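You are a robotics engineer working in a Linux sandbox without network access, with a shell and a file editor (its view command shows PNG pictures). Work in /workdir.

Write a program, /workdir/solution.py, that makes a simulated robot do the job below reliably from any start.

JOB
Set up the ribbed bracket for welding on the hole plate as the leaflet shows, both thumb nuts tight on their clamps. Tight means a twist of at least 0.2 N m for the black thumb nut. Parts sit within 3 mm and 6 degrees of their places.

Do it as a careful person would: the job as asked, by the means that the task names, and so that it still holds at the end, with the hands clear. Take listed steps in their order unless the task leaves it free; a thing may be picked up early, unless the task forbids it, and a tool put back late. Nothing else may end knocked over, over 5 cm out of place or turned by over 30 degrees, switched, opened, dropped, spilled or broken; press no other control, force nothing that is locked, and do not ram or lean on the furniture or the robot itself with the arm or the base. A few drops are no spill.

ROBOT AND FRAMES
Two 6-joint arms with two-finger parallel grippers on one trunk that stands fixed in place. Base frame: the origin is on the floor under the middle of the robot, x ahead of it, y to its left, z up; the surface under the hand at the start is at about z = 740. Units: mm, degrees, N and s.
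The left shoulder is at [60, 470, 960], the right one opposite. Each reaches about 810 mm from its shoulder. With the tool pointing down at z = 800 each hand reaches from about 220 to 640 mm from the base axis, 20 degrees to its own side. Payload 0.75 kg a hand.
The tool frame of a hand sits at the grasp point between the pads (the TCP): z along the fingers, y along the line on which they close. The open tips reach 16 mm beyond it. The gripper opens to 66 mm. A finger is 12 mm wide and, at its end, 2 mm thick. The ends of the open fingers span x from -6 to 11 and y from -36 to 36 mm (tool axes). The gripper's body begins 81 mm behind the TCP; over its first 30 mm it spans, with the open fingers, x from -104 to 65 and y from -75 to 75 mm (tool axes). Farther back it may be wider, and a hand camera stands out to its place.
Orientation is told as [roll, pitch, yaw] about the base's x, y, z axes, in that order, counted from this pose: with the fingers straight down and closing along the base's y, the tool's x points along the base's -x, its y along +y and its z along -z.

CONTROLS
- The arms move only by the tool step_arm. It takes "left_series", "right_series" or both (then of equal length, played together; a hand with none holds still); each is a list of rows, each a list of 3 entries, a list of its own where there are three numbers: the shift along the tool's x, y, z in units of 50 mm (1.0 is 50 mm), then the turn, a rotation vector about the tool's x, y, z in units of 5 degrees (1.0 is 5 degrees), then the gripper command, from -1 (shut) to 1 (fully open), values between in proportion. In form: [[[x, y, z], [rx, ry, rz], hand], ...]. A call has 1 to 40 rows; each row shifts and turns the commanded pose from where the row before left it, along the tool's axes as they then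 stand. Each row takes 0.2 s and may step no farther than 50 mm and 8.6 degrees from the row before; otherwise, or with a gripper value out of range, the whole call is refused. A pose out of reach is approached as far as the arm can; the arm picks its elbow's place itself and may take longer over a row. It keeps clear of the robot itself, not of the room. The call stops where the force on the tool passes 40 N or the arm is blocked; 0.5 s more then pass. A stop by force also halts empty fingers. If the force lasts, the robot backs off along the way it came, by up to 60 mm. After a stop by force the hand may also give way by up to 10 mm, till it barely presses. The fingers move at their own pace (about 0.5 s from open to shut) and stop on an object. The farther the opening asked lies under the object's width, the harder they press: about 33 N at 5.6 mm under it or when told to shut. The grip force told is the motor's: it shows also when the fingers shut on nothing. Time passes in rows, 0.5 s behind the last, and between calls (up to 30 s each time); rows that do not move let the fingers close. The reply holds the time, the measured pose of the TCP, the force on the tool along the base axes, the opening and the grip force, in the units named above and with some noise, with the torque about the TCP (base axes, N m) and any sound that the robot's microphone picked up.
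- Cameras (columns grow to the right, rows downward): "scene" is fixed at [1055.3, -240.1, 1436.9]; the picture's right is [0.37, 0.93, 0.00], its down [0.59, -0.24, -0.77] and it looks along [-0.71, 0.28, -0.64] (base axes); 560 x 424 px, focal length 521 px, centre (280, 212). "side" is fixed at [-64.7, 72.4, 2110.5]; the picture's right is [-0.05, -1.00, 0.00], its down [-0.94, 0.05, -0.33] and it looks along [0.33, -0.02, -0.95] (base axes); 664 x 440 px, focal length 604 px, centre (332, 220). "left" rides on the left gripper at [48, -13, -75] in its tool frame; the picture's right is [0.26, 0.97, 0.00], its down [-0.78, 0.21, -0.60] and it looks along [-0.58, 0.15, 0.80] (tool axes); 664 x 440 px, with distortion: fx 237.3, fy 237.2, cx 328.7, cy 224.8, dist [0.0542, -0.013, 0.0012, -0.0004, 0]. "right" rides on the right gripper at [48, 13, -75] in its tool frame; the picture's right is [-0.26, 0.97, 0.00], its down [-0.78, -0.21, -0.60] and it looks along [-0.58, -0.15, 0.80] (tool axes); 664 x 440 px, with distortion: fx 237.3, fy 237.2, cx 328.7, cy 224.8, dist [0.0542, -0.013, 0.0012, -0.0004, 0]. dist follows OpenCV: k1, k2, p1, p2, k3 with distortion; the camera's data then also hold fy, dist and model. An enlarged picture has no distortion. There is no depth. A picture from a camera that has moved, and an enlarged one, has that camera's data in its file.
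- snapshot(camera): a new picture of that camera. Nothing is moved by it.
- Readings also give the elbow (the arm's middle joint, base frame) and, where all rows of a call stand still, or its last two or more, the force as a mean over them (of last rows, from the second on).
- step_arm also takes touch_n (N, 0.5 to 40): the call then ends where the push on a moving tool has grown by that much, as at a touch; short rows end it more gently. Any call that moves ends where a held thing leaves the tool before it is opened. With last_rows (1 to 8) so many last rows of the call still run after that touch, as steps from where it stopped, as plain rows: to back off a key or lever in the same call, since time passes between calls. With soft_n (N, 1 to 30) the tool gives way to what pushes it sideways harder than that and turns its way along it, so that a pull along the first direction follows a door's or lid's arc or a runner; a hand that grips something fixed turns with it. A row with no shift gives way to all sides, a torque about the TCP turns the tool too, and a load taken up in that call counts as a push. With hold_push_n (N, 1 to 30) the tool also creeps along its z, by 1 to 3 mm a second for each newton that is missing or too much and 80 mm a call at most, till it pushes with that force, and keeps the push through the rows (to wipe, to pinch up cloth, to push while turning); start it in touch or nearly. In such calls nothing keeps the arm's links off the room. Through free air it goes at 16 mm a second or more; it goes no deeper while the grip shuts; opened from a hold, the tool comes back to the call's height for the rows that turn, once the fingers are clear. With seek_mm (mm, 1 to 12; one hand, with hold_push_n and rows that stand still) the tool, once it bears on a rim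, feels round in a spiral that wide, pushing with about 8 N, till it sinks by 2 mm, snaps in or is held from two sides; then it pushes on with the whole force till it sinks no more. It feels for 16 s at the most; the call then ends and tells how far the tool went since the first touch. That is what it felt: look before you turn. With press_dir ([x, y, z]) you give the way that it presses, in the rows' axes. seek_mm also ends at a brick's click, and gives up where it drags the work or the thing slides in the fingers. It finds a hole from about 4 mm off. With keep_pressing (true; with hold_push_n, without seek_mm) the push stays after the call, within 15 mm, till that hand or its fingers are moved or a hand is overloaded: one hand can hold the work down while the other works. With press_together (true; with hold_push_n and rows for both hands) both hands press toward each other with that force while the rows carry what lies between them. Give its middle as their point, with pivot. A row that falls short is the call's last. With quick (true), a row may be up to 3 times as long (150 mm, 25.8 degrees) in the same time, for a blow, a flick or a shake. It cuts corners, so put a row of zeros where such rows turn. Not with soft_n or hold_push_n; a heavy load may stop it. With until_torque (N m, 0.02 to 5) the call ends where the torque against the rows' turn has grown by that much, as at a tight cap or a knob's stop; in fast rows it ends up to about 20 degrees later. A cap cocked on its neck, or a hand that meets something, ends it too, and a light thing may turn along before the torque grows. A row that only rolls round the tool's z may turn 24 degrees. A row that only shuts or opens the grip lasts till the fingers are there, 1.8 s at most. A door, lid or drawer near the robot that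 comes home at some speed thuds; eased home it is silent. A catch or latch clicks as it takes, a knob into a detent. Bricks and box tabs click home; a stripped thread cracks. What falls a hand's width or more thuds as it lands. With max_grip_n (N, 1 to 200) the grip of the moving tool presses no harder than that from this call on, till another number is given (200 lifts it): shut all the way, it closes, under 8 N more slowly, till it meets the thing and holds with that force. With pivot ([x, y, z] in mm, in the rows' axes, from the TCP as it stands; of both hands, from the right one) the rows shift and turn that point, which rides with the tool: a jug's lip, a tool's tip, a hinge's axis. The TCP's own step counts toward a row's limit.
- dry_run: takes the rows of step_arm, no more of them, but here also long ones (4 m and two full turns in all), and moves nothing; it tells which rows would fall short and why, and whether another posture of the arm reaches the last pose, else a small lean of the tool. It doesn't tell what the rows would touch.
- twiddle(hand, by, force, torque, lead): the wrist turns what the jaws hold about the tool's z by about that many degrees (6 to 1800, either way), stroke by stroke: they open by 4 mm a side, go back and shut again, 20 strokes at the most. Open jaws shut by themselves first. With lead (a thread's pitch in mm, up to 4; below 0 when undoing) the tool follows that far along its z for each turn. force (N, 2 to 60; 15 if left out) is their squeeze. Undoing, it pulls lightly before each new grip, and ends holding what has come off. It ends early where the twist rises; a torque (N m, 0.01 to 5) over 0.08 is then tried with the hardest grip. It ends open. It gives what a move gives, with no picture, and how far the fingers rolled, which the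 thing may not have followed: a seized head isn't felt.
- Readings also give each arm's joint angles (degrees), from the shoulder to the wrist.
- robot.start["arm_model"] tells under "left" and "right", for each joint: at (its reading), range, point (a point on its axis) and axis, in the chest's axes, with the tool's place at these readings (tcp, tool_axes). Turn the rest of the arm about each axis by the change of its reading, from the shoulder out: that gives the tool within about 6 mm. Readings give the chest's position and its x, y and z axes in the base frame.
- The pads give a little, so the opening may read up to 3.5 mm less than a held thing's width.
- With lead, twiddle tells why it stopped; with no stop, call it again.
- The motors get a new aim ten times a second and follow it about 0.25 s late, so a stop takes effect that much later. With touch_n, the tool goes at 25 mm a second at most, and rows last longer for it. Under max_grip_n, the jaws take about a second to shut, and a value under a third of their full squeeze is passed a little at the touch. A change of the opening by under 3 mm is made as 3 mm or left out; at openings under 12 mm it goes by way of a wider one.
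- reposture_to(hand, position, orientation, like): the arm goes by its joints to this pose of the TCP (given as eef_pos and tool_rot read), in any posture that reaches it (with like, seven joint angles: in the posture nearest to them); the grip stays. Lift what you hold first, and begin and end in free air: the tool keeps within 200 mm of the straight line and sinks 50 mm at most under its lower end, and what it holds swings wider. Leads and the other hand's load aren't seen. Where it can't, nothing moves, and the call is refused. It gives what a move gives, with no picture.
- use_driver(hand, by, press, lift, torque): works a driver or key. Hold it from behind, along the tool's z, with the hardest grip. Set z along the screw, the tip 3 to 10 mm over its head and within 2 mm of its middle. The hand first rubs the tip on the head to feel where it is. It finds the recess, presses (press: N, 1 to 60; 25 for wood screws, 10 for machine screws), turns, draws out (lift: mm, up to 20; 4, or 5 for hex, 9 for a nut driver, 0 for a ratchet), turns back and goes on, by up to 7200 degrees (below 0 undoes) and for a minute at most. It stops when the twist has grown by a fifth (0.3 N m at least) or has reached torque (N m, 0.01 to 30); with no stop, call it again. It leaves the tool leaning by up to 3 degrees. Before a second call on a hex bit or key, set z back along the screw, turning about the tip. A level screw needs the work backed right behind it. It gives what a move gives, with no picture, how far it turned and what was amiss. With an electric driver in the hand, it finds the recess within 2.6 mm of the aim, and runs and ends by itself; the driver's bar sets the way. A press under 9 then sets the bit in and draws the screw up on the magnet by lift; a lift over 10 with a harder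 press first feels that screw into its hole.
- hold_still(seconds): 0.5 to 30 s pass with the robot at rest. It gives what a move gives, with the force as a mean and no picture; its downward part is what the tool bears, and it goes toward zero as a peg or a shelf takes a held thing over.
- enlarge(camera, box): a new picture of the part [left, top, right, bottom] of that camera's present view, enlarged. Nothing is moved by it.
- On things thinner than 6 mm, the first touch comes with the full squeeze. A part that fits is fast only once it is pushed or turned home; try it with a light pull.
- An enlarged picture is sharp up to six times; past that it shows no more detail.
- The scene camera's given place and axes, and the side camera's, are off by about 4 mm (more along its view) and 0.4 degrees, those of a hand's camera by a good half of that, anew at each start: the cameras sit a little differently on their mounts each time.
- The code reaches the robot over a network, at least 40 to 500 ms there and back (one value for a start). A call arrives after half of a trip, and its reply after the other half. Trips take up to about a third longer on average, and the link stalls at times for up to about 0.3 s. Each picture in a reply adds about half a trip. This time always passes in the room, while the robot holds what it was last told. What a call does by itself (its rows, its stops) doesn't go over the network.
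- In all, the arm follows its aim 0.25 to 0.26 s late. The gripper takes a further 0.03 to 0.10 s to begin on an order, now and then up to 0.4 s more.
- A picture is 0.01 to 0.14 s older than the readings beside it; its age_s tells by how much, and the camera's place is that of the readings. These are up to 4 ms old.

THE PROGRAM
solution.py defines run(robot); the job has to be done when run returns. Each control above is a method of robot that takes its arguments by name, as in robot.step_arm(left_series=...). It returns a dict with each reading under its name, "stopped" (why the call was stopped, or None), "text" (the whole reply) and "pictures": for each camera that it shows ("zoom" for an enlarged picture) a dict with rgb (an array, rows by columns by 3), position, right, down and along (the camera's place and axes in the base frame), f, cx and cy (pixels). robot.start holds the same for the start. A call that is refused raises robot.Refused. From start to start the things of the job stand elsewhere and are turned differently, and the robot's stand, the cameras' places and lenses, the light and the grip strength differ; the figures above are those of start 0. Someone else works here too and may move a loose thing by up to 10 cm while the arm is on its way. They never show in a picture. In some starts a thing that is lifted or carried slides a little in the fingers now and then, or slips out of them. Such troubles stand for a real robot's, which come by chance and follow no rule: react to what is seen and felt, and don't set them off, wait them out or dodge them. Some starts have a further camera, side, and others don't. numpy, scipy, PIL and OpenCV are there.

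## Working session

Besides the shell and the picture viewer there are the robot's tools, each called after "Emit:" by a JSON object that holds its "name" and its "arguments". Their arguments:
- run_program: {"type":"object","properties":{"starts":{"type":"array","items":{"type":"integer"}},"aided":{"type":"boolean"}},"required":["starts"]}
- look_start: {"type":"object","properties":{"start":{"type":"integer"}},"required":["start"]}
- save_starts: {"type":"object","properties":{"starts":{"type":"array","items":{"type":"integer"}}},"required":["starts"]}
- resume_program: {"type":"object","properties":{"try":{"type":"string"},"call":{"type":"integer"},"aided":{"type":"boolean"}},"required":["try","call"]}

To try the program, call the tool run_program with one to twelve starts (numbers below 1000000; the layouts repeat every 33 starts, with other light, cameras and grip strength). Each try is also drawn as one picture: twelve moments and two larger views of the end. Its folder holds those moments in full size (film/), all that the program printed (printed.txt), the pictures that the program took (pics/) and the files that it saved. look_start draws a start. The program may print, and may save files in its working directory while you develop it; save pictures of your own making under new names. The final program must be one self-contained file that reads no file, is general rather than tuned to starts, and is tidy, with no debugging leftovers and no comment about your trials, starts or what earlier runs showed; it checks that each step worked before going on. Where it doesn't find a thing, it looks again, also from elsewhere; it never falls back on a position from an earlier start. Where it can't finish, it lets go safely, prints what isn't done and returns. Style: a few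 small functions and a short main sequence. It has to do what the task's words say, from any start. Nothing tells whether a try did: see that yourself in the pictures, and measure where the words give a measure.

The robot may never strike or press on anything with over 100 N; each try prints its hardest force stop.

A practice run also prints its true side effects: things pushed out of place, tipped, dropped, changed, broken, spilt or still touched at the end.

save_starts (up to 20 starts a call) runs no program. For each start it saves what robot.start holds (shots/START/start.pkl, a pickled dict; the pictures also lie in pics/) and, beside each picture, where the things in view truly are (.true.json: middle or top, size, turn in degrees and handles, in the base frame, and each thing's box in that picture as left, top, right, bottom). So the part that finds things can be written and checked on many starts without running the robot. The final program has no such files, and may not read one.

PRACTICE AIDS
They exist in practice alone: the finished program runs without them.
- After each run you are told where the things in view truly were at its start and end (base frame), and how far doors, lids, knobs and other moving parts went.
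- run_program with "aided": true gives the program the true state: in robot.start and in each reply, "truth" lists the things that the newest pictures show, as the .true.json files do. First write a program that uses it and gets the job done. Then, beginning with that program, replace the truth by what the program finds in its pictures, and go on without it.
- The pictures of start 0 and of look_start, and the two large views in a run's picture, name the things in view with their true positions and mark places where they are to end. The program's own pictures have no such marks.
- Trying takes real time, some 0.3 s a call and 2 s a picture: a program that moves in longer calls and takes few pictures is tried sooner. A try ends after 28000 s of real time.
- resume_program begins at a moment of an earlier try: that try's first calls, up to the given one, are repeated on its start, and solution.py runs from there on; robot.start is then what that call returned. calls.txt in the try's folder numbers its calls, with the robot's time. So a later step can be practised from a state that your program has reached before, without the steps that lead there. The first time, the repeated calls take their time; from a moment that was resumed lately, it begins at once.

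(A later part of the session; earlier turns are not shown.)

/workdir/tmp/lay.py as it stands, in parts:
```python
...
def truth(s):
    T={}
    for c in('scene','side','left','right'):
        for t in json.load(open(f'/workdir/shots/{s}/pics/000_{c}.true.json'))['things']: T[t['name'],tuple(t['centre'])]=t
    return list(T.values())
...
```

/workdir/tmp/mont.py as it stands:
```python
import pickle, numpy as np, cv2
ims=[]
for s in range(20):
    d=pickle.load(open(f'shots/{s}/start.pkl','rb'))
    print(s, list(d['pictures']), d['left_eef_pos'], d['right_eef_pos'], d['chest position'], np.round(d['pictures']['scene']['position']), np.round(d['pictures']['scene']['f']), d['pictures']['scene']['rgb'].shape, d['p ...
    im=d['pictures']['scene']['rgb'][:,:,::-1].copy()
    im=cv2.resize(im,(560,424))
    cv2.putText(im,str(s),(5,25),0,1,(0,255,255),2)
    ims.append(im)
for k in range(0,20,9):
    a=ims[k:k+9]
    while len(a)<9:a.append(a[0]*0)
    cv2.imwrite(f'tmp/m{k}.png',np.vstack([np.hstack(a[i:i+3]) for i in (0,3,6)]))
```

```bash
cd /workdir; cat src/b_things.py; cat src/c_vision.py
```

```text
# ---------------------------------------------------------------- the gripper (tool axes)

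TIP = np.array([3.0, 0.0, 16.0])
OPEN = 66.0
FINGER = [(16, -2, 8, 0, 3), (-15, -13.5, 14.5, 3, 16.5), (-34, -21, 19, 4.8, 22), (-43, -26, 28, 5.7, 24),
          (-53, -30, 29, 6.5, 25), (-72, -25, 22, 7, 26)]  # sections: z, x from, x to, y from, y to
BODY = [([(-26, -72), (24, -72), (32, -94), (32, -101), (-36, -101), (-36, -94)], 76),
        ([(-40, -100), (-104, -92), (-116, -118), (-74, -139), (-40, -133)], 25),
        ([(20, -86), (46, -75), (57, -69), (66, -84), (52, -93), (20, -93)], 22),
        ([(-36, -101), (20, -101), (38, -135), (38, -200), (-30, -200)], 32)]  # outlines in x and z, half widths
FINGER_BLOCKS = [(np.array([(x, side * y, z) for z, *span in pair for x in span[:2] for y in span[2:]], float), side)
                 for pair in zip(FINGER, FINGER[1:]) for side in (-1, 1)]
BLOCKS = FINGER_BLOCKS + [(np.array([(x, y, z) for x, z in loop for y in (-half, half)], float), 0) for loop, half in BODY]
SKIN = np.vstack([np.c_[points, np.full(len(points), side)] for corners, side in BLOCKS
                  for points in [hull_points(corners, np.interp(corners[:, 2].max(), [-100, -30, 16], [18, 10, 4]))]])
SKIN_ROOM = np.minimum((TIP[2] - SKIN[:, 2]) * 0.06, 6)


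def gripper_skin(opening):
    """Points on the gripper at an opening, or at each of an array of openings."""
    return SKIN[:, :3] + np.multiply.outer(opening, np.outer(SKIN[:, 3], [0, 0.5, 0]))


class Fingertips:
    """The edges of the open fingertips that the hand's own camera sees; it can be fitted like a Shape."""

    def __init__(self):
        lines = [((7.8, 0, 16), (-1.6, 0, 16), 12), ((-1.6, 0, 16), (-21.9, 5.6, -40), 50), ((7.8, 3.1, 16), (14.2, 16.4, -15), 30)]
        rows = []
        for side, (start, end, count) in itertools.product((-1, 1), lines):
            start, end = ((np.array(p) + [0, OPEN / 2, 0]) * [1, side, 1] for p in (start, end))
            rows += [np.r_[start + share * (end - start), unit(end - start), UP, -UP, 1] for share in np.linspace(0.08, 0.92, count)]
        self.edges = np.array(rows)

    def hides(self, pose, points, eye):
        return np.zeros(len(points), bool)


# ---------------------------------------------------------------- the station and the parts

TABLE = -25.0
ACROSS = turn(2, 90)
ON_EDGE = turn(0, 90)
DOWN = turn(1, 180)
STUD_HEIGHT = 28.6

HOLE_PLATE = Shape(Slab([(outline(140, 290, 5), 0, 0)] + [(circle(16.3, x, y), 0, 1.05) for x in (-50, 0, 50)
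                                                          for y in range(-125, 126, 50) if x or abs(y) < 100], TABLE, 0),
                   *(Slab([(circle(8, 0, y), 0, 1.1)], 0, STUD_HEIGHT) for y in (-125, 125)), spacing=2)
RACK_SLOTS = {"web": [shift(-20, 290, -15.5) @ ACROSS], "rib": [shift(58, 290 + y, -20) for y in (-66, -22, 22, 66)]}
FURNITURE = [(25, 290, 150, 200, 5), (-20, 290, 14, 112, 24), *((58, 290 + y, 58, 14, 22) for y in (-66, -22, 22, 66)),
             (-140, 220, 44, 220, 10), (-150, 35.5, 93, 19, 10), (-15, -265, 300, 16, 10), (-15, -355, 300, 16, 10)]  # x, y, sizes
TABLE_AREA = np.array([(-250, -560), (290, 560)])


def plate_shape(length, thickness, hole, hole_at, slotted):
    holes = [(circle(hole, x), 0.75, 0.75) for x in (-hole_at, hole_at)]
    slots = [(outline(20.4, 4.4, 0, x), 0.75, 0.75) for x in (-32, 32) if slotted]
    return Shape(Slab([(outline(length, 56, 5), 0, 0), *holes, *slots], 0, thickness), spacing=1.6)


def sheet_shape(half):
    """An upright sheet, 4 mm thick, from the right half of its outline."""
    half = np.array(half, float)
    return Shape(Slab([(np.vstack([half, half[::-1] * [-1, 1]]), 0, 0)], -2, 2, ON_EDGE))


def web_shape():
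    tab = [(22, 0), (22, -3.5), (23, -4.5), (41, -4.5), (42, -3.5), (42, 0)]
    slot = [(3.7, 50), (2.3, 48.6), (2.3, 24.7), (-2.3, 24.7), (-2.3, 48.6), (-3.7, 50)]
    return sheet_shape([*tab, (62, 0), (62, 50), *((48 + x, z) for x, z in slot), *((x, 50 - z) for x, z in tab[::-1]),
                        *((16 + x, z) for x, z in slot)])


class Grasp:
    """A way to hold a part: the tool's pose in the part's frame, the width held and what speaks against it."""

    def __init__(self, point, closing, pitch, depth, width, cost):
        self.pose = shift(*point) @ closing @ turn(1, pitch) @ DOWN @ shift(*(depth * UP - TIP))
        self.point, self.width, self.cost = np.array(point, float), width, cost
        self.opening = min(width + 13, OPEN)


def pinches(point, width, depth=3.0, closing=SAME, cost=0.0, pitches=range(-180, 180, 10)):
    """Grasps that close along the y of the closing axes, leaning about that line by each of the pitches."""
    return [Grasp(point, closing, pitch, depth, width, cost) for pitch in pitches]


def edge_pinches(point, width, thickness, closing=SAME, cost=0.0):
    """Grasps across a plate from the z side of the closing axes, the fingertips level with its far face or past it."""
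    return [Grasp(point, closing, pitch, (thickness / 2 + past - 5 * abs(np.sin(lean))) / np.cos(lean), width, cost + shallow)
            for pitch in range(-55, 56, 5) for lean in [np.radians(pitch)] for past, shallow in ((-0.6, 3), (3, 0.5), (5.5, 0))]


class Kind:
    """What is known of a kind of part.

    turns: its symmetries; rests: the attitudes in which it can lie, the usual one first; entry: the height over its
    place at which it meets its mate; play: the sideways error allowed there; drop: how far it may slide down by itself.
    """

    def __init__(self, name, shape, mass, tint, turns, rests, grasps, entry, play, drop=0.0, tows=()):
        self.name, self.shape, self.mass, self.tint, self.turns = name, shape, mass, tint, np.array(turns)
        self.entry, self.play, self.drop, self.tows = entry, play, drop, list(tows)
        self.rests = [shift(*-apply(rest, shape.middle)[:2], -apply(rest, shape.corners)[:, 2].min()) @ rest for rest in rests]
        self.grasps = [grasp for grasp in grasps if self.admits(grasp)]

    def admits(self, grasp):
        skin = apply(grasp.pose, gripper_skin(grasp.width + 3))
        return (self.shape.distance(skin) > 0.3 + SKIN_ROOM * (SKIN[:, 3] == 0)).all()


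def plate_kind(name, length, thickness, hole, hole_at, mass, tint, entry, play, drop):
    grasps = [grasp for x in (0, -7, 7, -14, 14, -24, 24)
              for grasp in edge_pinches((x, 0, thickness / 2), 56, thickness, cost=(x / 12) ** 2)]
    rim = length / 2 - hole_at - hole / 2
    tows = [grasp for closing in (ACROSS, inv(ACROSS))
            for grasp in edge_pinches((length / 2 - rim / 2, 0, thickness / 2 + 1), rim, thickness - 2, closing)[::3]]
    for grasp in tows:
        grasp.opening = rim + 7
    return Kind(name, plate_shape(length, thickness, hole, hole_at, tint == "steel"), mass, tint, HALF_TURNS, [SAME], grasps,
                entry, play, drop, tows)


def sheet_grasps(places, spans):
    """Grasps by the faces at the given places, and by the edges (closing axes, width) for a sheet that lies flat."""
    faces = [grasp for x, z in places for grasp in pinches((x, 0, z), 4, 5, cost=abs(x) / 30, pitches=range(-90, 91, 5))]
    return faces + [grasp for closing, width in spans for side in (0, 180)
                    for grasp in edge_pinches((0, 0, 25), width, 4, ON_EDGE @ turn(0, side) @ closing, cost=3)[::3]]


HALF_TURNS = turn(2, [0, 180])
SPINS = turn(2, np.arange(0, 360, 15))
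LYING, UPTURNED = turn(1, 90), turn(1, 180)
FLAT = [turn(0, 90)]
FOUR_WAYS = turn(2, [0, 90, 180, 270])

PIN = Kind("locating pin", Shape(Slab([(circle(16), 1.5, 1.5)], 0, 52)), 0.08, "brass",
           [*SPINS, *(shift(0, 0, 52) @ UPTURNED @ SPINS)], [SAME, LYING], pinches((0, 0, 40), 16, 4), 25, 1.2, drop=4)
COPPER = plate_kind("copper plate", 200, 4, 16.5, 75, 0.39, "orange", 27, 1.0, 5)
FOOT = plate_kind("foot plate", 200, 5, 16.5, 75, 0.41, "steel", 23, 1.0, 2)
TOP = plate_kind("top plate", 150, 6, 12.5, 59, 0.37, "steel", 4.5, 0.45, 0)
CLAMP = Kind("strap clamp", Shape(Slab([(outline(55, 24, 3, 8.5), 0, 0), (circle(8.5), 0.6, 0.6)], 9, 21),
                                  Slab([(outline(8.5, 22, 0, -14.5), 0, 0)], 0, 9)), 0.1, "orange",
             [SAME], [turn(1, 11), turn(0, 90), turn(0, -90), UPTURNED, turn(1, -90)],
             [grasp for k, closing in enumerate(FOUR_WAYS) for grasp in
              (pinches((8.5, 0, 15), 55, 2, closing, cost=3) if k % 2 else pinches((6, 0, 15.5), 24, 3, closing))]
             + [grasp for side in (90, -90) for grasp in pinches((10, 0, 15), 12, 3, turn(0, side), cost=3)],
             STUD_HEIGHT - 9, 0.7)
NUT = Kind("thumb nut", Shape(Slab([(circle(26.8), 0, 0), (circle(8.4), 0, 0.5)], 5, 16),
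                              Slab([(circle(18), 0, 0), (circle(8.4), 0.5, 0)], 0, 5)), 0.04, "black",
           SPINS, [SAME, UPTURNED, LYING], pinches((0, 0, 11), 26.8, 3, pitches=range(-180, 180, 5)), STUD_HEIGHT - 21, 0.6)
WEB = Kind("web", web_shape(), 0.19, "steel", HALF_TURNS, FLAT,
           sheet_grasps([(0, 35), (-30, 37), (30, 37)], [(SAME, 50)]), 4.5, 0.45)
RIB = Kind("rib", sheet_shape([(2.3, 25.3), (2.3, 1.4), (3.7, 0), (27, 0), (27, 50)]), 0.08, "steel", HALF_TURNS,
           [*FLAT, SAME], sheet_grasps([(0, 39), (-13, 39), (13, 39)], [(SAME, 50), (ACROSS, 54), (inv(ACROSS), 54)]), 50, 0.6)
BOSS = Kind("weld boss", Shape(Slab([(circle(22), 0, 0.8), (circle(8), 0, 0.6)], 0, 14),
                               Slab([(circle(12), 1.2, 0), (circle(8), 0.3, 0)], -6, 0)), 0.04, "steel",
            SPINS, [SAME, LYING, UPTURNED], pinches((0, 0, 8), 22, 3, pitches=range(-180, 180, 5)), 6, 0.7)

LEAFLET = [(PIN, [shift(0, y, TABLE) for y in (-75, 75)]),
           (COPPER, [ACROSS]),
           (FOOT, [shift(0, 0, 4) @ ACROSS]),
           (CLAMP, [shift(0, -125, 0) @ ACROSS, shift(0, 125, 0) @ inv(ACROSS)]),
           (NUT, [shift(0, y, 21) for y in (-125, 125)]),
           (WEB, [shift(0, 0, 9) @ ACROSS]),
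           (RIB, [shift(0, y, 9) for y in (-48, -16, 16, 48)]),
           (TOP, [shift(0, 0, 59) @ ACROSS]),
           (BOSS, [shift(0, y, 65) for y in (-59, 59)])]


class Part:
    """One part: where it was last seen (None if it is lost) and the place that it has been fitted in, if any."""

    def __init__(self, kind):
        self.kind, self.pose, self.place = kind, None, None

    @property
    def body(self):
        return self.kind.shape, self.pose

    @property
    def middle(self):
        return apply(self.pose, self.kind.shape.middle)


class Mishap(Exception):
    """A step did not go as planned."""


# ---------------------------------------------------------------- pictures and model fitting

BINS = 8
RANDOM = np.random.default_rng(1)


class View:
    """An undistorted picture, where it was taken from, and which of it the fingers hide."""

    def __init__(self, picture, pose, fingers=()):
        self.rgb, self.pose = picture["rgb"], pose
        self.f, self.centre = picture["f"], np.array([picture["cx"], picture["cy"]]) - 0.5
        self.image = cv2.GaussianBlur(np.log(self.rgb.astype(np.float32) + 30), (0, 0), 0.9)
        self.clear = np.zeros(self.rgb.shape[:2], np.uint8)
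        self.clear[3:-3, 3:-3] = 1
        for points in fingers:
            hull = cv2.convexHull(self.pixels(points).clip(-5000, 5000).astype(np.int32))
            cv2.fillConvexPoly(self.clear, hull, 0)
            cv2.polylines(self.clear, [hull], True, 0, 2 + int(self.f / 80))
        self.maps = {}

    def pixels(self, points):
        local = apply(inv(self.pose), points)
        return local[..., :2] / np.maximum(local[..., 2:], 1.0) * self.f + self.centre

    def index(self, pixels):
        rows, cols = self.clear.shape
        return (pixels[..., 1] + 0.5).clip(0, rows - 1).astype(int), (pixels[..., 0] + 0.5).clip(0, cols - 1).astype(int)

    def sees(self, points):
        return self.clear[self.index(self.pixels(points))] > 0

    def colours(self, points):
        return self.rgb[self.index(self.pixels(points[self.sees(points)]))].astype(float)

    def edge_map(self, slack):
        """For each direction, how clear an edge lies within slack pixels: 0 to 1."""
        if 0 not in self.maps:
            dx, dy = cv2.Sobel(self.image, -1, 1, 0) / 8, cv2.Sobel(self.image, -1, 0, 1) / 8
            xx, xy, yy = (cv2.GaussianBlur((a * b).mean(2), (0, 0), 0.8) for a, b in ((dx, dx), (dx, dy), (dy, dy)))
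            power = np.sqrt(np.hypot(xx - yy, 2 * xy))
            sharp = np.maximum(power - cv2.GaussianBlur(power, (0, 0), 2.5) - 0.4 * np.median(power), 0)
            twice = np.arctan2(2 * xy, xx - yy)
            self.maps[0] = [sharp / (sharp + 0.006) * np.maximum(np.cos(twice - 2 * np.pi * k / BINS), 0) ** 2 * self.clear
                            for k in range(BINS)]
        if slack not in self.maps:
            disc = cv2.getStructuringElement(cv2.MORPH_ELLIPSE, (2 * slack - 1,) * 2)
            self.maps[slack] = np.stack([cv2.GaussianBlur(cv2.dilate(m.astype(np.float32), disc), (0, 0), 0.6 * slack)
                                         for m in self.maps[0]])
        return self.maps[slack]

    def nearest_edges(self, pixels, normals, reach):
        """Offset along the normal to the nearest edge, and that edge's strength from 0 to 1."""
        steps = np.arange(-reach - 4, reach + 4.1, 0.5)
        lines = pixels[:, None] + steps[:, None] * normals[:, None]
        across = normals[:, None, ::-1] * [1, -1]
        profile = sum(cv2.remap(self.image, (lines + k * across).astype(np.float32), None, cv2.INTER_LINEAR,
                                borderMode=cv2.BORDER_REPLICATE) for k in (-1.5, 0, 1.5)) / 3
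        slope = np.sqrt(((profile[:, 2:] - profile[:, :-2]) ** 2).mean(2))
        left, mid, right = slope[:, 6:-8], slope[:, 7:-7], slope[:, 8:-6]
        sharp = np.maximum(mid - np.minimum(slope[:, 1:-13], slope[:, 13:-1]) - 0.002, 0)
        strength = sharp / (sharp + 0.008) * ((mid >= left) & (mid > right))
        offsets = steps[8:-8] + 0.25 * (left - right) / np.minimum(left - 2 * mid + right, -1e-9)
        best = np.argmax(strength * np.exp(-(steps[8:-8] / reach) ** 2), axis=1)
        rows = np.arange(len(pixels))
        return offsets[rows, best].clip(-reach, reach), strength[rows, best]


def visible_edges(view, bodies, others=(), most=1200):
    """Points, pixels and picture normals of those edges of the bodies (shape, pose) that the view should show."""
    eye, found = view.pose[:3, 3], []
    for shape, pose in bodies:
        edges, local_eye = shape.edges, apply(inv(pose), eye)
        sight = unit(local_eye - edges[:, :3])
        first, second = (sight * edges[:, 6:9]).sum(1) > 0, (sight * edges[:, 9:12]).sum(1) > 0
        edges = edges[np.where(edges[:, 12] > 0, first | second, first ^ second)]
        lifted = edges[:, :3] + 0.3 * unit(edges[:, 6:9] + edges[:, 9:12])
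        found.append(np.c_[apply(pose, edges[:, :3]), edges[:, 3:6] @ pose[:3, :3].T, apply(pose, lifted)])
    found = np.vstack(found)
    found = found[view.sees(found[:, :3])]
    for shape, pose in [*bodies, *others]:
        found = found[~shape.hides(pose, found[:, 6:], eye)]
    pixels = view.pixels(found[:, :3])
    along = view.pixels(found[:, :3] + found[:, 3:6]) - pixels
    length = np.linalg.norm(along, axis=1)
    keep = np.flatnonzero(RANDOM.random(len(found)) < length / 1.5)
    keep = keep[np.linspace(0, len(keep) - 1, min(most, len(keep))).astype(int)]
    return found[keep, :3], pixels[keep], unit(along[keep])[:, ::-1] * [1, -1]


def direction_bins(normals):
    return np.round(np.arctan2(normals[..., 1], normals[..., 0]) / np.pi * BINS).astype(int) % BINS


def pixel_rates(view, points, about, spread):
    """How the points' pixels move with each column of spread, a step (shift, rotation vector) of one sigma."""
    motion = spread[:3].T + np.cross(np.radians(spread[3:].T), (points - about)[:, None])
    return (view.pixels(points[:, None] + 0.01 * motion) - view.pixels(points)[:, None]) / 0.01


def search_steps(view, pixels, normals, rates):
    """The few steps, in sigmas, that lay the most edge samples on edges: a coarse-to-fine random search."""
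    size, bins = rates.shape[1], direction_bins(normals)
    flat = rates.transpose(1, 0, 2).reshape(size, -1)
    metric = flat @ flat.T / len(pixels)
    steps = np.vstack([np.zeros(size), RANDOM.normal(size=(2500, size)) * 1.2])
    for slack in [s for s in (13, 8, 5, 3, 2, 1) if s <= max(2.0, np.sqrt(np.trace(metric)) / 2.5)]:
        for _ in range(2):
            spots = pixels + (steps @ flat).reshape(len(steps), -1, 2)
            scores = view.edge_map(slack)[(bins, *view.index(spots))].mean(1) - 0.004 * (steps ** 2).sum(1)
            best = distinct(steps[np.argsort(-scores)[:250]], metric, slack, 8)
            jitter = np.linalg.cholesky(np.linalg.inv(metric * size / slack ** 2 + 2 * np.eye(size)))
            steps = np.vstack([best, *(b + RANDOM.normal(size=(70, size)) @ jitter.T for b in best)])
    return best[:3]


def distinct(steps, metric, apart, count):
    kept = []
    while len(steps) and len(kept) < count:
        kept.append(steps[0])
        away = steps - steps[0]
        steps = steps[((away @ metric) * away).sum(1) > apart ** 2]
    return np.array(kept)


class Fit:
    """Result of fitting: the motion found, the share of edges confirmed, and the doubt left (a spread)."""

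    def __init__(self, motion=np.eye(4), score=0.0, spread=None, count=0):
        self.motion, self.score, self.spread, self.count = motion, score, spread, count


def settle_fit(view, bodies, others, about, spread, step):
    """Least squares on the nearest edges, from the given step in sigmas."""
    for reach in (3.0, 2.0):
        motion = moved(np.eye(4), spread @ step, about)
        points, _, normals = visible_edges(view, [(shape, motion @ pose) for shape, pose in bodies], others)
        if len(points) < 12:
            return Fit()
        points = apply(inv(motion), points)
        for _ in range(3):
            now = apply(moved(np.eye(4), spread @ step, about), points)
            offsets, strength = view.nearest_edges(view.pixels(now), normals, reach)
            rates = (pixel_rates(view, now, about + spread[:3] @ step, spread) * normals[:, None]).sum(2)
            weights = strength / (1 + (offsets / (0.35 * reach)) ** 2) ** 2
            normal = (rates.T * weights) @ rates + np.eye(len(step))
            step = step + np.linalg.solve(normal, (rates.T * weights) @ offsets - step)
    score = np.mean(strength * np.exp(-offsets ** 2))
    left = spread @ np.linalg.cholesky(np.linalg.inv(normal))
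    return Fit(moved(np.eye(4), spread @ step, about), score - 0.002 * step @ step, left, len(points))


def fit(view, bodies, about, spread, others=()):
    """Move the bodies as one, within the doubt given as spread about a point, till their edges lie on the picture's."""
    points, pixels, normals = visible_edges(view, bodies, others, most=250)
    if len(points) < 12:
        return Fit()
    steps = search_steps(view, pixels, normals, pixel_rates(view, points, about, spread))
    return max((settle_fit(view, bodies, others, about, spread, step) for step in steps), key=lambda f: f.score)
```

```bash
cd /workdir; cat kin.py; cat dev.py; cat tmp/lay.py; cat mont.py
```

```text
import numpy as np
from scipy.spatial.transform import Rotation as Rot
from dev import *
M=np.array([[0,0,1.],[0,1,0],[-1,0,0]])
SH={'left':np.array([60,470,960.]),'right':np.array([60,-470,960.])}; LU,LF,LT=305.8,300.,199.8
def chain(h,q):
    A=T_(rv([0,0,q[0]]),SH[h]); B=A@T_(rv([0,q[1],0])); C=B@T_(p=[LU,0,0])@T_(rv([0,q[2],0])); D=C@T_(p=[LF,0,0])@T_(rv([q[3],0,0])); E=D@T_(rv([0,q[4],0])); F=E@T_(rv([q[5],0,0]))
    return [A,B,C,D,E,F,F@T_(M,[LT,0,0])]
def fk(h,q): return chain(h,q)[-1]
def jac(h,q):
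    c=chain(h,q); p=c[-1][:3,3]
    return np.array([np.r_[np.cross(f[:3,a],p-f[:3,3])/1000,f[:3,a]] for f,a in zip(c,(2,1,1,0,1,0))]).T
def ik(h,T):
    W=T[:3,3]-LT*T[:3,2]-SH[h]; a=np.arctan2(W[1],W[0]); r=np.hypot(*W[:2]); d=np.hypot(r,W[2])
    s=-np.arctan2(W[2],r)-np.arccos((LU**2+d*d-LF**2)/(2*LU*d)); e=np.arccos((d*d-LU**2-LF**2)/(2*LU*LF))
    q=np.degrees([a,s,e]); R=(rv([0,0,q[0]])@rv([0,q[1]+q[2],0])).T@T[:3,:3]@M.T
    return np.r_[q,Rot.from_matrix(R).as_euler('XYX',degrees=True)]
import numpy as np, time, pickle
from scipy.spatial.transform import Rotation as Rot
R0=np.diag([-1.,1,-1])
def rv(v): return Rot.from_rotvec(np.radians(v)).as_matrix()
def T_(R=np.eye(3),p=(0,0,0)):
    T=np.eye(4);T[:3,:3]=R;T[:3,3]=p;return T
def pose(r,h): return T_(Rot.from_euler('xyz',r[h+'_tool_rot'],degrees=True).as_matrix()@R0,r[h+'_eef_pos'])
def tool(p,yaw=0,tilt=0):
    return T_(rv([0,0,yaw])@rv([0,-tilt,0])@R0,p)
def rows(A,B,g,step=40,turn=8):
    w=np.degrees(Rot.from_matrix(A[:3,:3].T@B[:3,:3]).as_rotvec()); d=B[:3,3]-A[:3,3]
    n=max(1,int(np.ceil(max(np.linalg.norm(d)/step,np.linalg.norm(w)/turn))))
    return [[((A[:3,:3]@rv(w*i/n)).T@d/n/50).tolist(),(w/n/5).tolist(),g] for i in range(n)]
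def err(A,B):
    return np.round(np.r_[B[:3,3]-A[:3,3],np.degrees(Rot.from_matrix(B[:3,:3]@A[:3,:3].T).as_rotvec())],2)
class Dev:
    def __init__(s,robot):
        s.robot=robot; s.r=robot.start; s.cmd={h:pose(s.r,h) for h in('left','right')}; s.g={'left':1,'right':1}; s.log=[]
    def go(s,h,B,g=None,**k):
        if g is not None: s.g[h]=g
        rs=rows(s.cmd[h],B,s.g[h]); s.r=s.robot.step_arm(**{h+'_series':rs},**k); s.cmd[h]=B
        if s.r['stopped']: print('stopped',s.r['stopped'][:80])
        return s.r
    def grip(s,h,g,**k):
        s.g[h]=g; s.r=s.robot.step_arm(**{h+'_series':[[[0,0,0],[0,0,0],g]]},**k); return s.r
    def pic(s,h,name,box=None,at=None,zoom=1):
        if at is not None or zoom!=1:
            c=np.array([329,212.]) if at is None else np.array(at,float)
            w=np.array([332,220])/zoom; c=np.clip(c,w,[664,440]-w); box=[*(c-w),*(c+w)]
        p=(s.robot.enlarge(camera=h,box=[int(round(b)) for b in box])['pictures']['zoom'] if box else s.robot.snapshot(camera=h)['pictures'][h])
        s.log.append(dict(name=name,cam=h,pic=p,r={k:v for k,v in s.r.items() if k not in('pictures','text')}))
    def save(s,f): pickle.dump(s.log,open(f,'wb'))
def zoom_at(d,cam,P,name,z=6):
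    p=d.robot.start['pictures'][cam]; H,W=p['rgb'].shape[:2]
    v=np.array(P,float)-p['position']; c=np.array([v@p['right'],v@p['down']])/(v@p['along'])*p['f']+[p['cx'],p['cy']]
    w=np.array([W,H])/2/z; c=np.clip(c,w,[W,H]-w); d.pic(cam,name,box=[*(c-w),*(c+w)])
import pickle, numpy as np, json,cv2,sys
sys.path.insert(0,'/workdir')
from mont import mont
def rect(p,z,x0,x1,y0,y1,res):
    xs=np.arange(x1,x0,-res); ys=np.arange(y1,y0,-res)
    X,Y=np.meshgrid(xs,ys,indexing='ij')
    P=np.stack([X,Y,np.full_like(X,z)],-1)-p['position']
    u=P@p['right']/(P@p['along'])*p['f']+p['cx']; v=P@p['down']/(P@p['along'])*p['f']+p['cy']
    return cv2.remap(p['rgb'][:,:,::-1].copy(),(u-.5).astype('f4'),(v-.5).astype('f4'),cv2.INTER_CUBIC)
def truth(s):
    T={}
    for c in('scene','side','left','right'):
        for t in json.load(open(f'/workdir/shots/{s}/pics/000_{c}.true.json'))['things']: T[t['name'],tuple(t['centre'])]=t
    return list(T.values())
if __name__=='__main__':
  ims=[]
  for s in range(20):
    d=pickle.load(open(f'shots/{s}/start.pkl','rb')); w=[t for t in truth(s) if 'web' in t['name']][0]['centre']; X,Y=w[0]+20,w[1]-290
    im=rect(d['pictures']['side'],745,X-320,X+380,Y-500,Y+500,2.)
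    cv2.putText(im,f'{s} {X:.0f} {Y:.0f}',(5,15),0,.5,(0,255,255)); cv2.drawMarker(im,(250,190),(0,255,0)); ims.append(im)
  mont(ims,'tmp/a.png',4,(500,350))
import pickle,sys,cv2,numpy as np
def mont(ims,f,cols=2,size=(664,440)):
    ims=[cv2.resize(i,size,interpolation=cv2.INTER_AREA) if i.shape[1::-1]!=size else i for i in ims]
    while len(ims)%cols: ims.append(ims[0]*0)
    cv2.imwrite(f,np.vstack([np.hstack(ims[i:i+cols]) for i in range(0,len(ims),cols)]))
if __name__=='__main__':
    L={e['name']:e for e in pickle.load(open(sys.argv[1],'rb'))}
    ims=[]
    for n in sys.argv[3:]:
        im=L[n]['pic']['rgb'][:,:,::-1].copy(); cv2.putText(im,n,(5,20),0,.7,(0,255,255),2); ims.append(im)
    mont(ims,sys.argv[2])
```

```bash
cd /workdir; cat solution.py | head -60; ls tmp/src_old; cat tmp/vt.py; cat shots/0/pics/000_scene.true.json | head -c 3500; echo; cat start0/pics/000_left.json; ls runs/015_start0 runs/004_start0; cat runs/004_start0/calls.txt | head -20
```

```text
import sys; sys.path.insert(0,'/workdir')
from kin import *
def run(robot):
    d=Dev(robot); h='left'
    B=tool([470,110,850],-40,0)
    d.go(h,B); d.r=robot.reposture_to(hand=h,position=B[:3,3].tolist(),orientation=Rot.from_matrix(B[:3,:3]@R0.T).as_euler('xyz',degrees=True).tolist(),like=d.r[h+'_joint angles'])
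    q0=ik(h,B)
    for k in range(40):
        d.go(h,fk(h,q0+np.array([.05,0,0,0,0,0])*k)); d.pic(h,'r',box=[100,0,564,307]); d.log[-1]['cmd']=d.cmd[h]
    d.save('/workdir/tmp/ramp2.pkl')
a_geometry.py
c_vision.py
import sys,pickle,time
sys.path.insert(0,'/workdir')
exec(open('/workdir/tmp/src_old/a_geometry.py').read()); exec(open('/workdir/tmp/src_old/c_vision.py').read())
from mont import mont
def cam(p): return frame(Rotation.from_matrix(np.c_[p['right'],p['down'],p['along']]).as_matrix(),p['position'])
def load(*fs):
    L={}
    for f in fs:
        for e in pickle.load(open(f'/workdir/tmp/{f}.pkl','rb')): L[f[-1]+e['name']]=e
    return L
def draw(view,bodies,others=(),z=1,crop=None):
    im=cv2.resize(view.rgb[:,:,::-1],None,fx=z,fy=z,interpolation=cv2.INTER_CUBIC)
    pts,px,n=visible_edges(view,bodies,others,5000)
    if len(px):
        o,s=view.nearest_edges(px,n,2.)
        for p,oo,ss in zip(px,o,s):
            cv2.circle(im,tuple(((p+.5)*z*16-8).astype(int)),12,(0,255,0) if ss>.3 and abs(oo)<.8 else (255,0,255),-1,cv2.LINE_AA,4)
    return im
{"time_s": 0.0, "things": [{"name": "copper backing plate", "centre": [326.0, -276.0, 752.0], "size": [200.0, 56.0, 4.0], "yaw": -93.0, "tilt": 0, "foot_top_z": [750.0, 754.0], "box": [57, 248, 172, 295]}, {"name": "bracket foot plate", "centre": [429.0, -237.0, 752.0], "size": [200.0, 56.0, 5.0], "yaw": -91.0, "tilt": 0, "foot_top_z": [750.0, 755.0], "box": [85, 277, 208, 334]}, {"name": "bracket top plate", "centre": [527.0, -256.0, 753.0], "size": [150.0, 56.0, 6.0], "yaw": -91.0, "tilt": 0, "foot_top_z": [750.0, 756.0], "box": [96, 325, 197, 382]}, {"name": "bracket web", "centre": [420.0, 360.0, 775.0], "size": [124.0, 4.0, 59.0], "yaw": -90.0, "tilt": 0, "foot_top_z": [745.0, 804.0], "box": [411, 192, 468, 226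]}, {"name": "bracket rib", "centre": [498.0, 426.0, 770.0], "size": [54.0, 4.0, 50.0], "yaw": 0.0, "tilt": 0, "foot_top_z": [745.0, 795.0], "box": [480, 208, 505, 244]}, {"name": "bracket rib", "centre": [498.0, 382.0, 770.0], "size": [54.0, 4.0, 50.0], "yaw": 0.0, "tilt": 0, "foot_top_z": [745.0, 795.0], "box": [462, 213, 486, 250]}, {"name": "bracket rib", "centre": [498.0, 338.0, 770.0], "size": [54.0, 4.0, 50.0], "yaw": 0.0, "tilt": 0, "foot_top_z": [745.0, 795.0], "box": [443, 219, 466, 256]}, {"name": "bracket rib", "centre": [498.0, 294.0, 770.0], "size": [54.0, 4.0, 50.0], "yaw": 0.0, "tilt": 0, "foot_top_z": [745.0, 795.0], "box": [424, 224, 447, 262]}, {"name": "locating pin", "centre": [228.0, 166.0, 766.0], "size": [16.0, 16.0, 52.0], "yaw": -54.0, "tilt": 0, "foot_top_z": [740.0, 792.0], "box": [309, 170, 317, 193]}, {"name": "weld boss", "centre": [338.0, 347.0, 750.0], "size": [22.0, 22.0, 20.0], "yaw": -36.0, "tilt": 0, "foot_top_z": [740.0, 760.0], "box": [405, 191, 416, 202]}, {"name": "strap clamp", "centre": [233.0, 288.0, 747.0], "size": [55.0, 24.0, 21.0], "yaw": -76.0, "tilt": 11, "foot_top_z": [731.0, 763.0], "box": [350, 170, 375, 186]}, {"name": "locating pin", "centre": [301.0, 48.0, 766.0], "size": [16.0, 16.0, 52.0], "yaw": 130.0, "tilt": 0, "foot_top_z": [740.0, 792.0], "box": [271, 202, 279, 226]}, {"name": "weld boss", "centre": [558.0, 50.0, 750.0], "size": [22.0, 22.0, 20.0], "yaw": 126.0, "tilt": 0, "foot_top_z": [740.0, 760.0], "box": [325, 303, 338, 318]}, {"name": "strap clamp", "centre": [270.0, 5.0, 747.0], "size": [55.0, 24.0, 21.0], "yaw": 172.0, "tilt": 11, "foot_top_z": [731.0, 763.0], "box": [242, 204, 258, 229]}, {"name": "black thumb nut", "centre": [363.0, 268.0, 748.0], "size": [27.0, 27.0, 16.0], "yaw": -171.0, "tilt": 0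, "foot_top_z": [740.0, 756.0], "box": [378, 206, 392, 219]}, {"name": "black thumb nut", "centre": [298.0, -61.0, 748.0], "size": [27.0, 27.0, 16.0], "yaw": -66.0, "tilt": 0, "foot_top_z": [740.0, 756.0], "box": [216, 226, 231, 239]}]}
{"position": [357.3, 358.7, 1112.3], "right": [-0.2547, 0.967, 0.0072], "down": [0.7846, 0.2024, 0.586], "along": [0.5652, 0.155, -0.8103], "f": 237.3, "cx": 328.7, "cy": 224.8, "fy": 237.2, "dist": [0.0542, -0.013, 0.0012, -0.0004, 0], "model": "radial", "age_s": 0.054}runs/004_start0:
calls.txt
film
film.png
pics
printed.txt
solution.py

runs/015_start0:
calls.txt
film
film.png
pics
printed.txt
solution.py
1 2.3 s step_arm
2 3.2 s step_arm
3 4.2 s step_arm
4 5.2 s step_arm
5 6.2 s step_arm
6 8.9 s hold_still
7 9.9 s step_arm
8 10.9 s step_arm
9 11.8 s step_arm
10 12.8 s step_arm
11 13.8 s step_arm
12 14.8 s step_arm
13 15.7 s step_arm
14 16.7 s step_arm
15 17.7 s step_arm
16 18.6 s step_arm
17 19.6 s step_arm
18 20.6 s step_arm
19 21.6 s step_arm
20 22.5 s step_arm
```

View /workdir/start0/pics/000_scene.png

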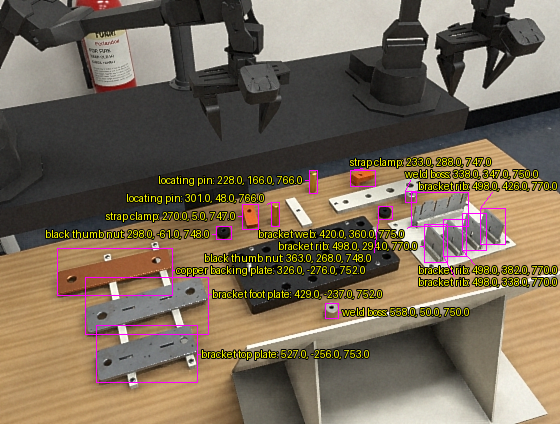

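View /workdir/start0/pics/000_side.png

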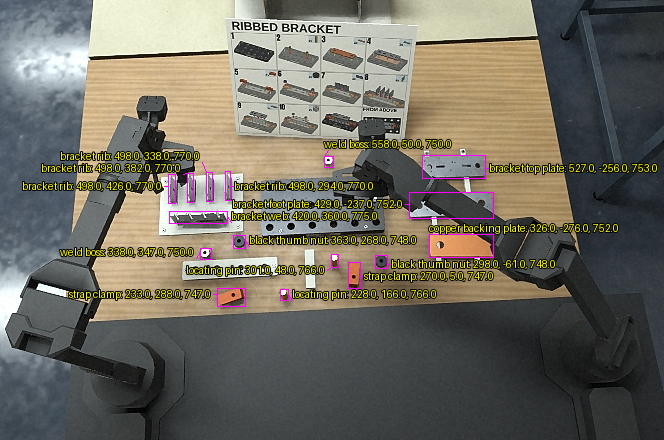

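```bash
cd /workdir; python3 tmp/lay.py; python3 - <<'E'
import sys; sys.path.insert(0,'/workdir/tmp'); sys.path.insert(0,'/workdir')
from lay import *
for s in range(20):
    T=truth(s); w=[t for t in T if 'web' in t['name']][0]['centre']; X,Y=w[0]+20,w[1]-290
    print(s,X,Y,' | '.join(f"{t['name'].split()[-2][:3] if 'plate' in t['name'] else t['name'].split()[-1]} {t['centre'][0]-X:.0f},{t['centre'][1]-Y:.0f},{t['centre'][2]-765:.0f}"+(f" t{t['tilt']}" if t['tilt'] not in(0,11) else '')+(f" y{t['yaw']:.0f}" if 'plate' in t['name'] else '') for t in sorted(T,key=lambda t:t['name']) if 'rib' not in t['name'] and 'web' not in t['name']))
E
```

```text
0 440.0 70.0 nut -77,198,-17 | nut -142,-131,-17 | foo -11,-307,-13 y-91 | top 87,-326,-12 y-91 | bac -114,-346,-13 y-93 | pin -212,96,1 | pin -139,-22,1 | clamp -207,218,-18 | clamp -170,-65,-18 | boss -102,277,-15 | boss 118,-20,-15
1 540.0 -130.0 nut 98,92,-17 | nut -178,91,-17 | foo -17,-340,-13 y-92 | top 184,-313,-22 y-72 | bac -152,-346,-13 y-81 | pin -230,155,1 | pin -68,196,1 | clamp -180,-60,-18 | clamp -218,306,-18 | boss 8,399,-15 | boss -69,356,-14 t90
2 540.0 -30.0 nut 105,102,-17 | nut -157,-205,-17 | foo -15,-310,-13 y-90 | top 128,-308,-12 y-89 | bac -104,-342,-13 y-87 | pin -161,389,1 | pin -85,343,1 | clamp -146,-69,-18 | clamp -224,-50,-18 | boss -31,442,-15 | boss -213,162,-15
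3 490.0 20.0 nut 121,-127,-17 | nut 116,90,-17 | foo -6,-276,-13 y-94 | top 102,-254,-13 t7 y-96 | bac -159,-340,-13 y-96 | pin 133,462,1 | pin -228,253,1 | clamp -205,153,-18 | clamp -154,-169,-18 | boss 138,167,-15 | boss -193,-31,-15
4 540.0 -80.0 nut -206,-276,-17 | nut -125,-27,-17 | foo -19,-276,-13 y-90 | top 75,-310,-12 y-90 | bac -109,-307,-13 y-92 | pin -89,255,1 | pin -202,88,1 | clamp -186,242,-18 | clamp -69,192,-16 t5 | boss -110,66,-15 | boss -184,-108,-15
5 440.0 70.0 nut 119,-11,-17 | nut 143,-225,-17 | foo -14,-308,-13 y-85 | top 75,-310,-12 y-90 | bac -104,-309,-13 y-92 | pin 193,275,1 | pin 62,445,1 | clamp -172,-190,-18 | clamp -117,95,-14 t2 | boss 158,61,-15 | boss 87,180,-15
6 440.0 70.0 nut -129,-87,-17 | nut -123,-144,-17 | foo -2,-307,-13 y-93 | top 124,-294,-12 y-93 | bac -105,-310,-13 y-90 | pin 148,391,1 | pin -49,162,1 | clamp -213,206,-18 | clamp -193,-212,-18 | boss -207,-39,-15 | boss 120,-111,-15
7 440.0 70.0 nut -212,-125,-17 | nut -111,-124,-17 | foo -17,-281,-13 y-87 | top 106,-289,-12 y-85 | bac -105,-310,-13 y-90 | pin 80,133,1 | pin -91,171,1 | clamp -184,195,-14 t1 | clamp -132,-69,-18 | boss 224,235,-15 | boss -105,358,-15
8 540.0 70.0 nut -109,-110,-17 | nut -192,101,-17 | foo -27,-311,-13 y-92 | top 86,-328,-12 y-86 | bac -137,-307,-13 y-90 | pin -88,284,1 | pin 184,392,1 | clamp -87,212,-18 | clamp -194,-31,-18 | boss 4,166,-15 | boss 61,193,-10
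9 440.0 70.0 nut -140,-50,-17 | nut -175,-123,-17 | foo -12,-313,-13 y-93 | top 75,-310,-12 y-90 | bac -147,-279,-13 y-93 | pin 146,43,1 | pin -201,265,1 | clamp 125,-65,-18 | clamp -101,245,-14 t1 | boss 160,272,-15 | boss 183,327,-15
10 490.0 20.0 nut -185,-118,-17 | nut -116,-64,-17 | foo -26,-311,-13 y-91 | top 73,-251,-13 t7 y-91 | bac -105,-310,-13 y-90 | pin -152,-20,1 | pin -187,370,1 | clamp -206,114,-18 | clamp -216,199,-18 | boss 194,274,-15 | boss -88,188,-14 t90
11 540.0 20.0 nut 108,41,-17 | nut 101,-168,-17 | foo -21,-311,-13 y-97 | top 83,-327,-12 y-90 | bac -123,-342,-13 y-92 | pin -173,86,1 | pin -181,-19,1 | clamp -119,4,-14 | clamp 127,-104,-18 | boss -152,-70,-15 | boss -98,189,-15
12 490.0 20.0 nut -83,185,-17 | nut -195,-313,-17 | foo -6,-342,-13 y-95 | top 87,-239,-14 t6 y-95 | bac -116,-307,-13 y-87 | pin -185,392,1 | pin -110,307,1 | clamp -154,-135,-18 | clamp -139,-60,-18 | boss -193,159,-15 | boss 115,103,-15
13 490.0 70.0 nut 166,-6,-17 | nut -145,82,-17 | foo -24,-344,-13 y-87 | top 120,-253,-13 t7 y-86 | bac -132,-309,-13 y-92 | pin -78,318,1 | pin -135,449,1 | clamp -134,-44,-18 | clamp -103,387,-18 | boss -78,169,-15 | boss -200,92,-15
14 590.0 70.0 nut 115,186,-17 | nut -148,-164,-17 | foo -30,-308,-13 y-91 | top 123,-239,-14 t6 y-90 | bac -105,-310,-13 y-90 | pin -138,370,1 | pin -96,45,1 | clamp -141,-87,-18 | clamp -214,-247,-18 | boss 18,170,-15 | boss 61,-189,-15
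15 490.0 20.0 nut 115,-23,-17 | nut -201,-244,-17 | foo -8,-308,-13 y-88 | top 75,-310,-12 y-90 | bac -124,-274,-13 y-93 | pin -108,74,1 | pin -82,228,1 | clamp -205,-317,-18 | clamp -179,-87,-18 | boss 117,118,-15 | boss -163,-133,-15
16 490.0 20.0 nut 130,-104,-17 | nut -121,-119,-17 | foo -15,-310,-13 y-90 | top 71,-253,-13 t7 y-92 | bac -95,-310,-13 y-92 | pin 83,466,1 | pin 135,321,1 | clamp -155,88,-18 | clamp -180,-155,-18 | boss -197,215,-15 | boss 164,200,-15
17 440.0 20.0 nut -124,-31,-17 | nut 117,-125,-17 | foo -15,-310,-13 y-90 | top 75,-310,-12 y-90 | bac -91,-277,-13 y-89 | pin -96,46,1 | pin -200,138,1 | clamp -179,-67,-18 | clamp -172,254,-14 t1 | boss 129,258,-15 | boss 79,166,-15
18 440.0 70.0 nut 120,15,-17 | nut -99,-416,-17 | foo -15,-310,-13 y-90 | top 91,-244,-14 t6 y-100 | bac -101,-278,-13 y-89 | pin -190,118,1 | pin 193,421,1 | clamp -67,289,-16 t5 | clamp -118,-129,-18 | boss -204,229,-15 | boss 117,138,-15
19 490.0 -80.0 nut -157,-180,-17 | nut -103,-196,-17 | foo -17,-342,-13 y-93 | top 101,-236,-14 t6 y-90 | bac -122,-344,-13 y-90 | pin -196,177,1 | pin 115,19,1 | clamp -125,-63,-18 | clamp -200,-35,-18 | boss -28,179,-15 | boss 5,436,-15
```

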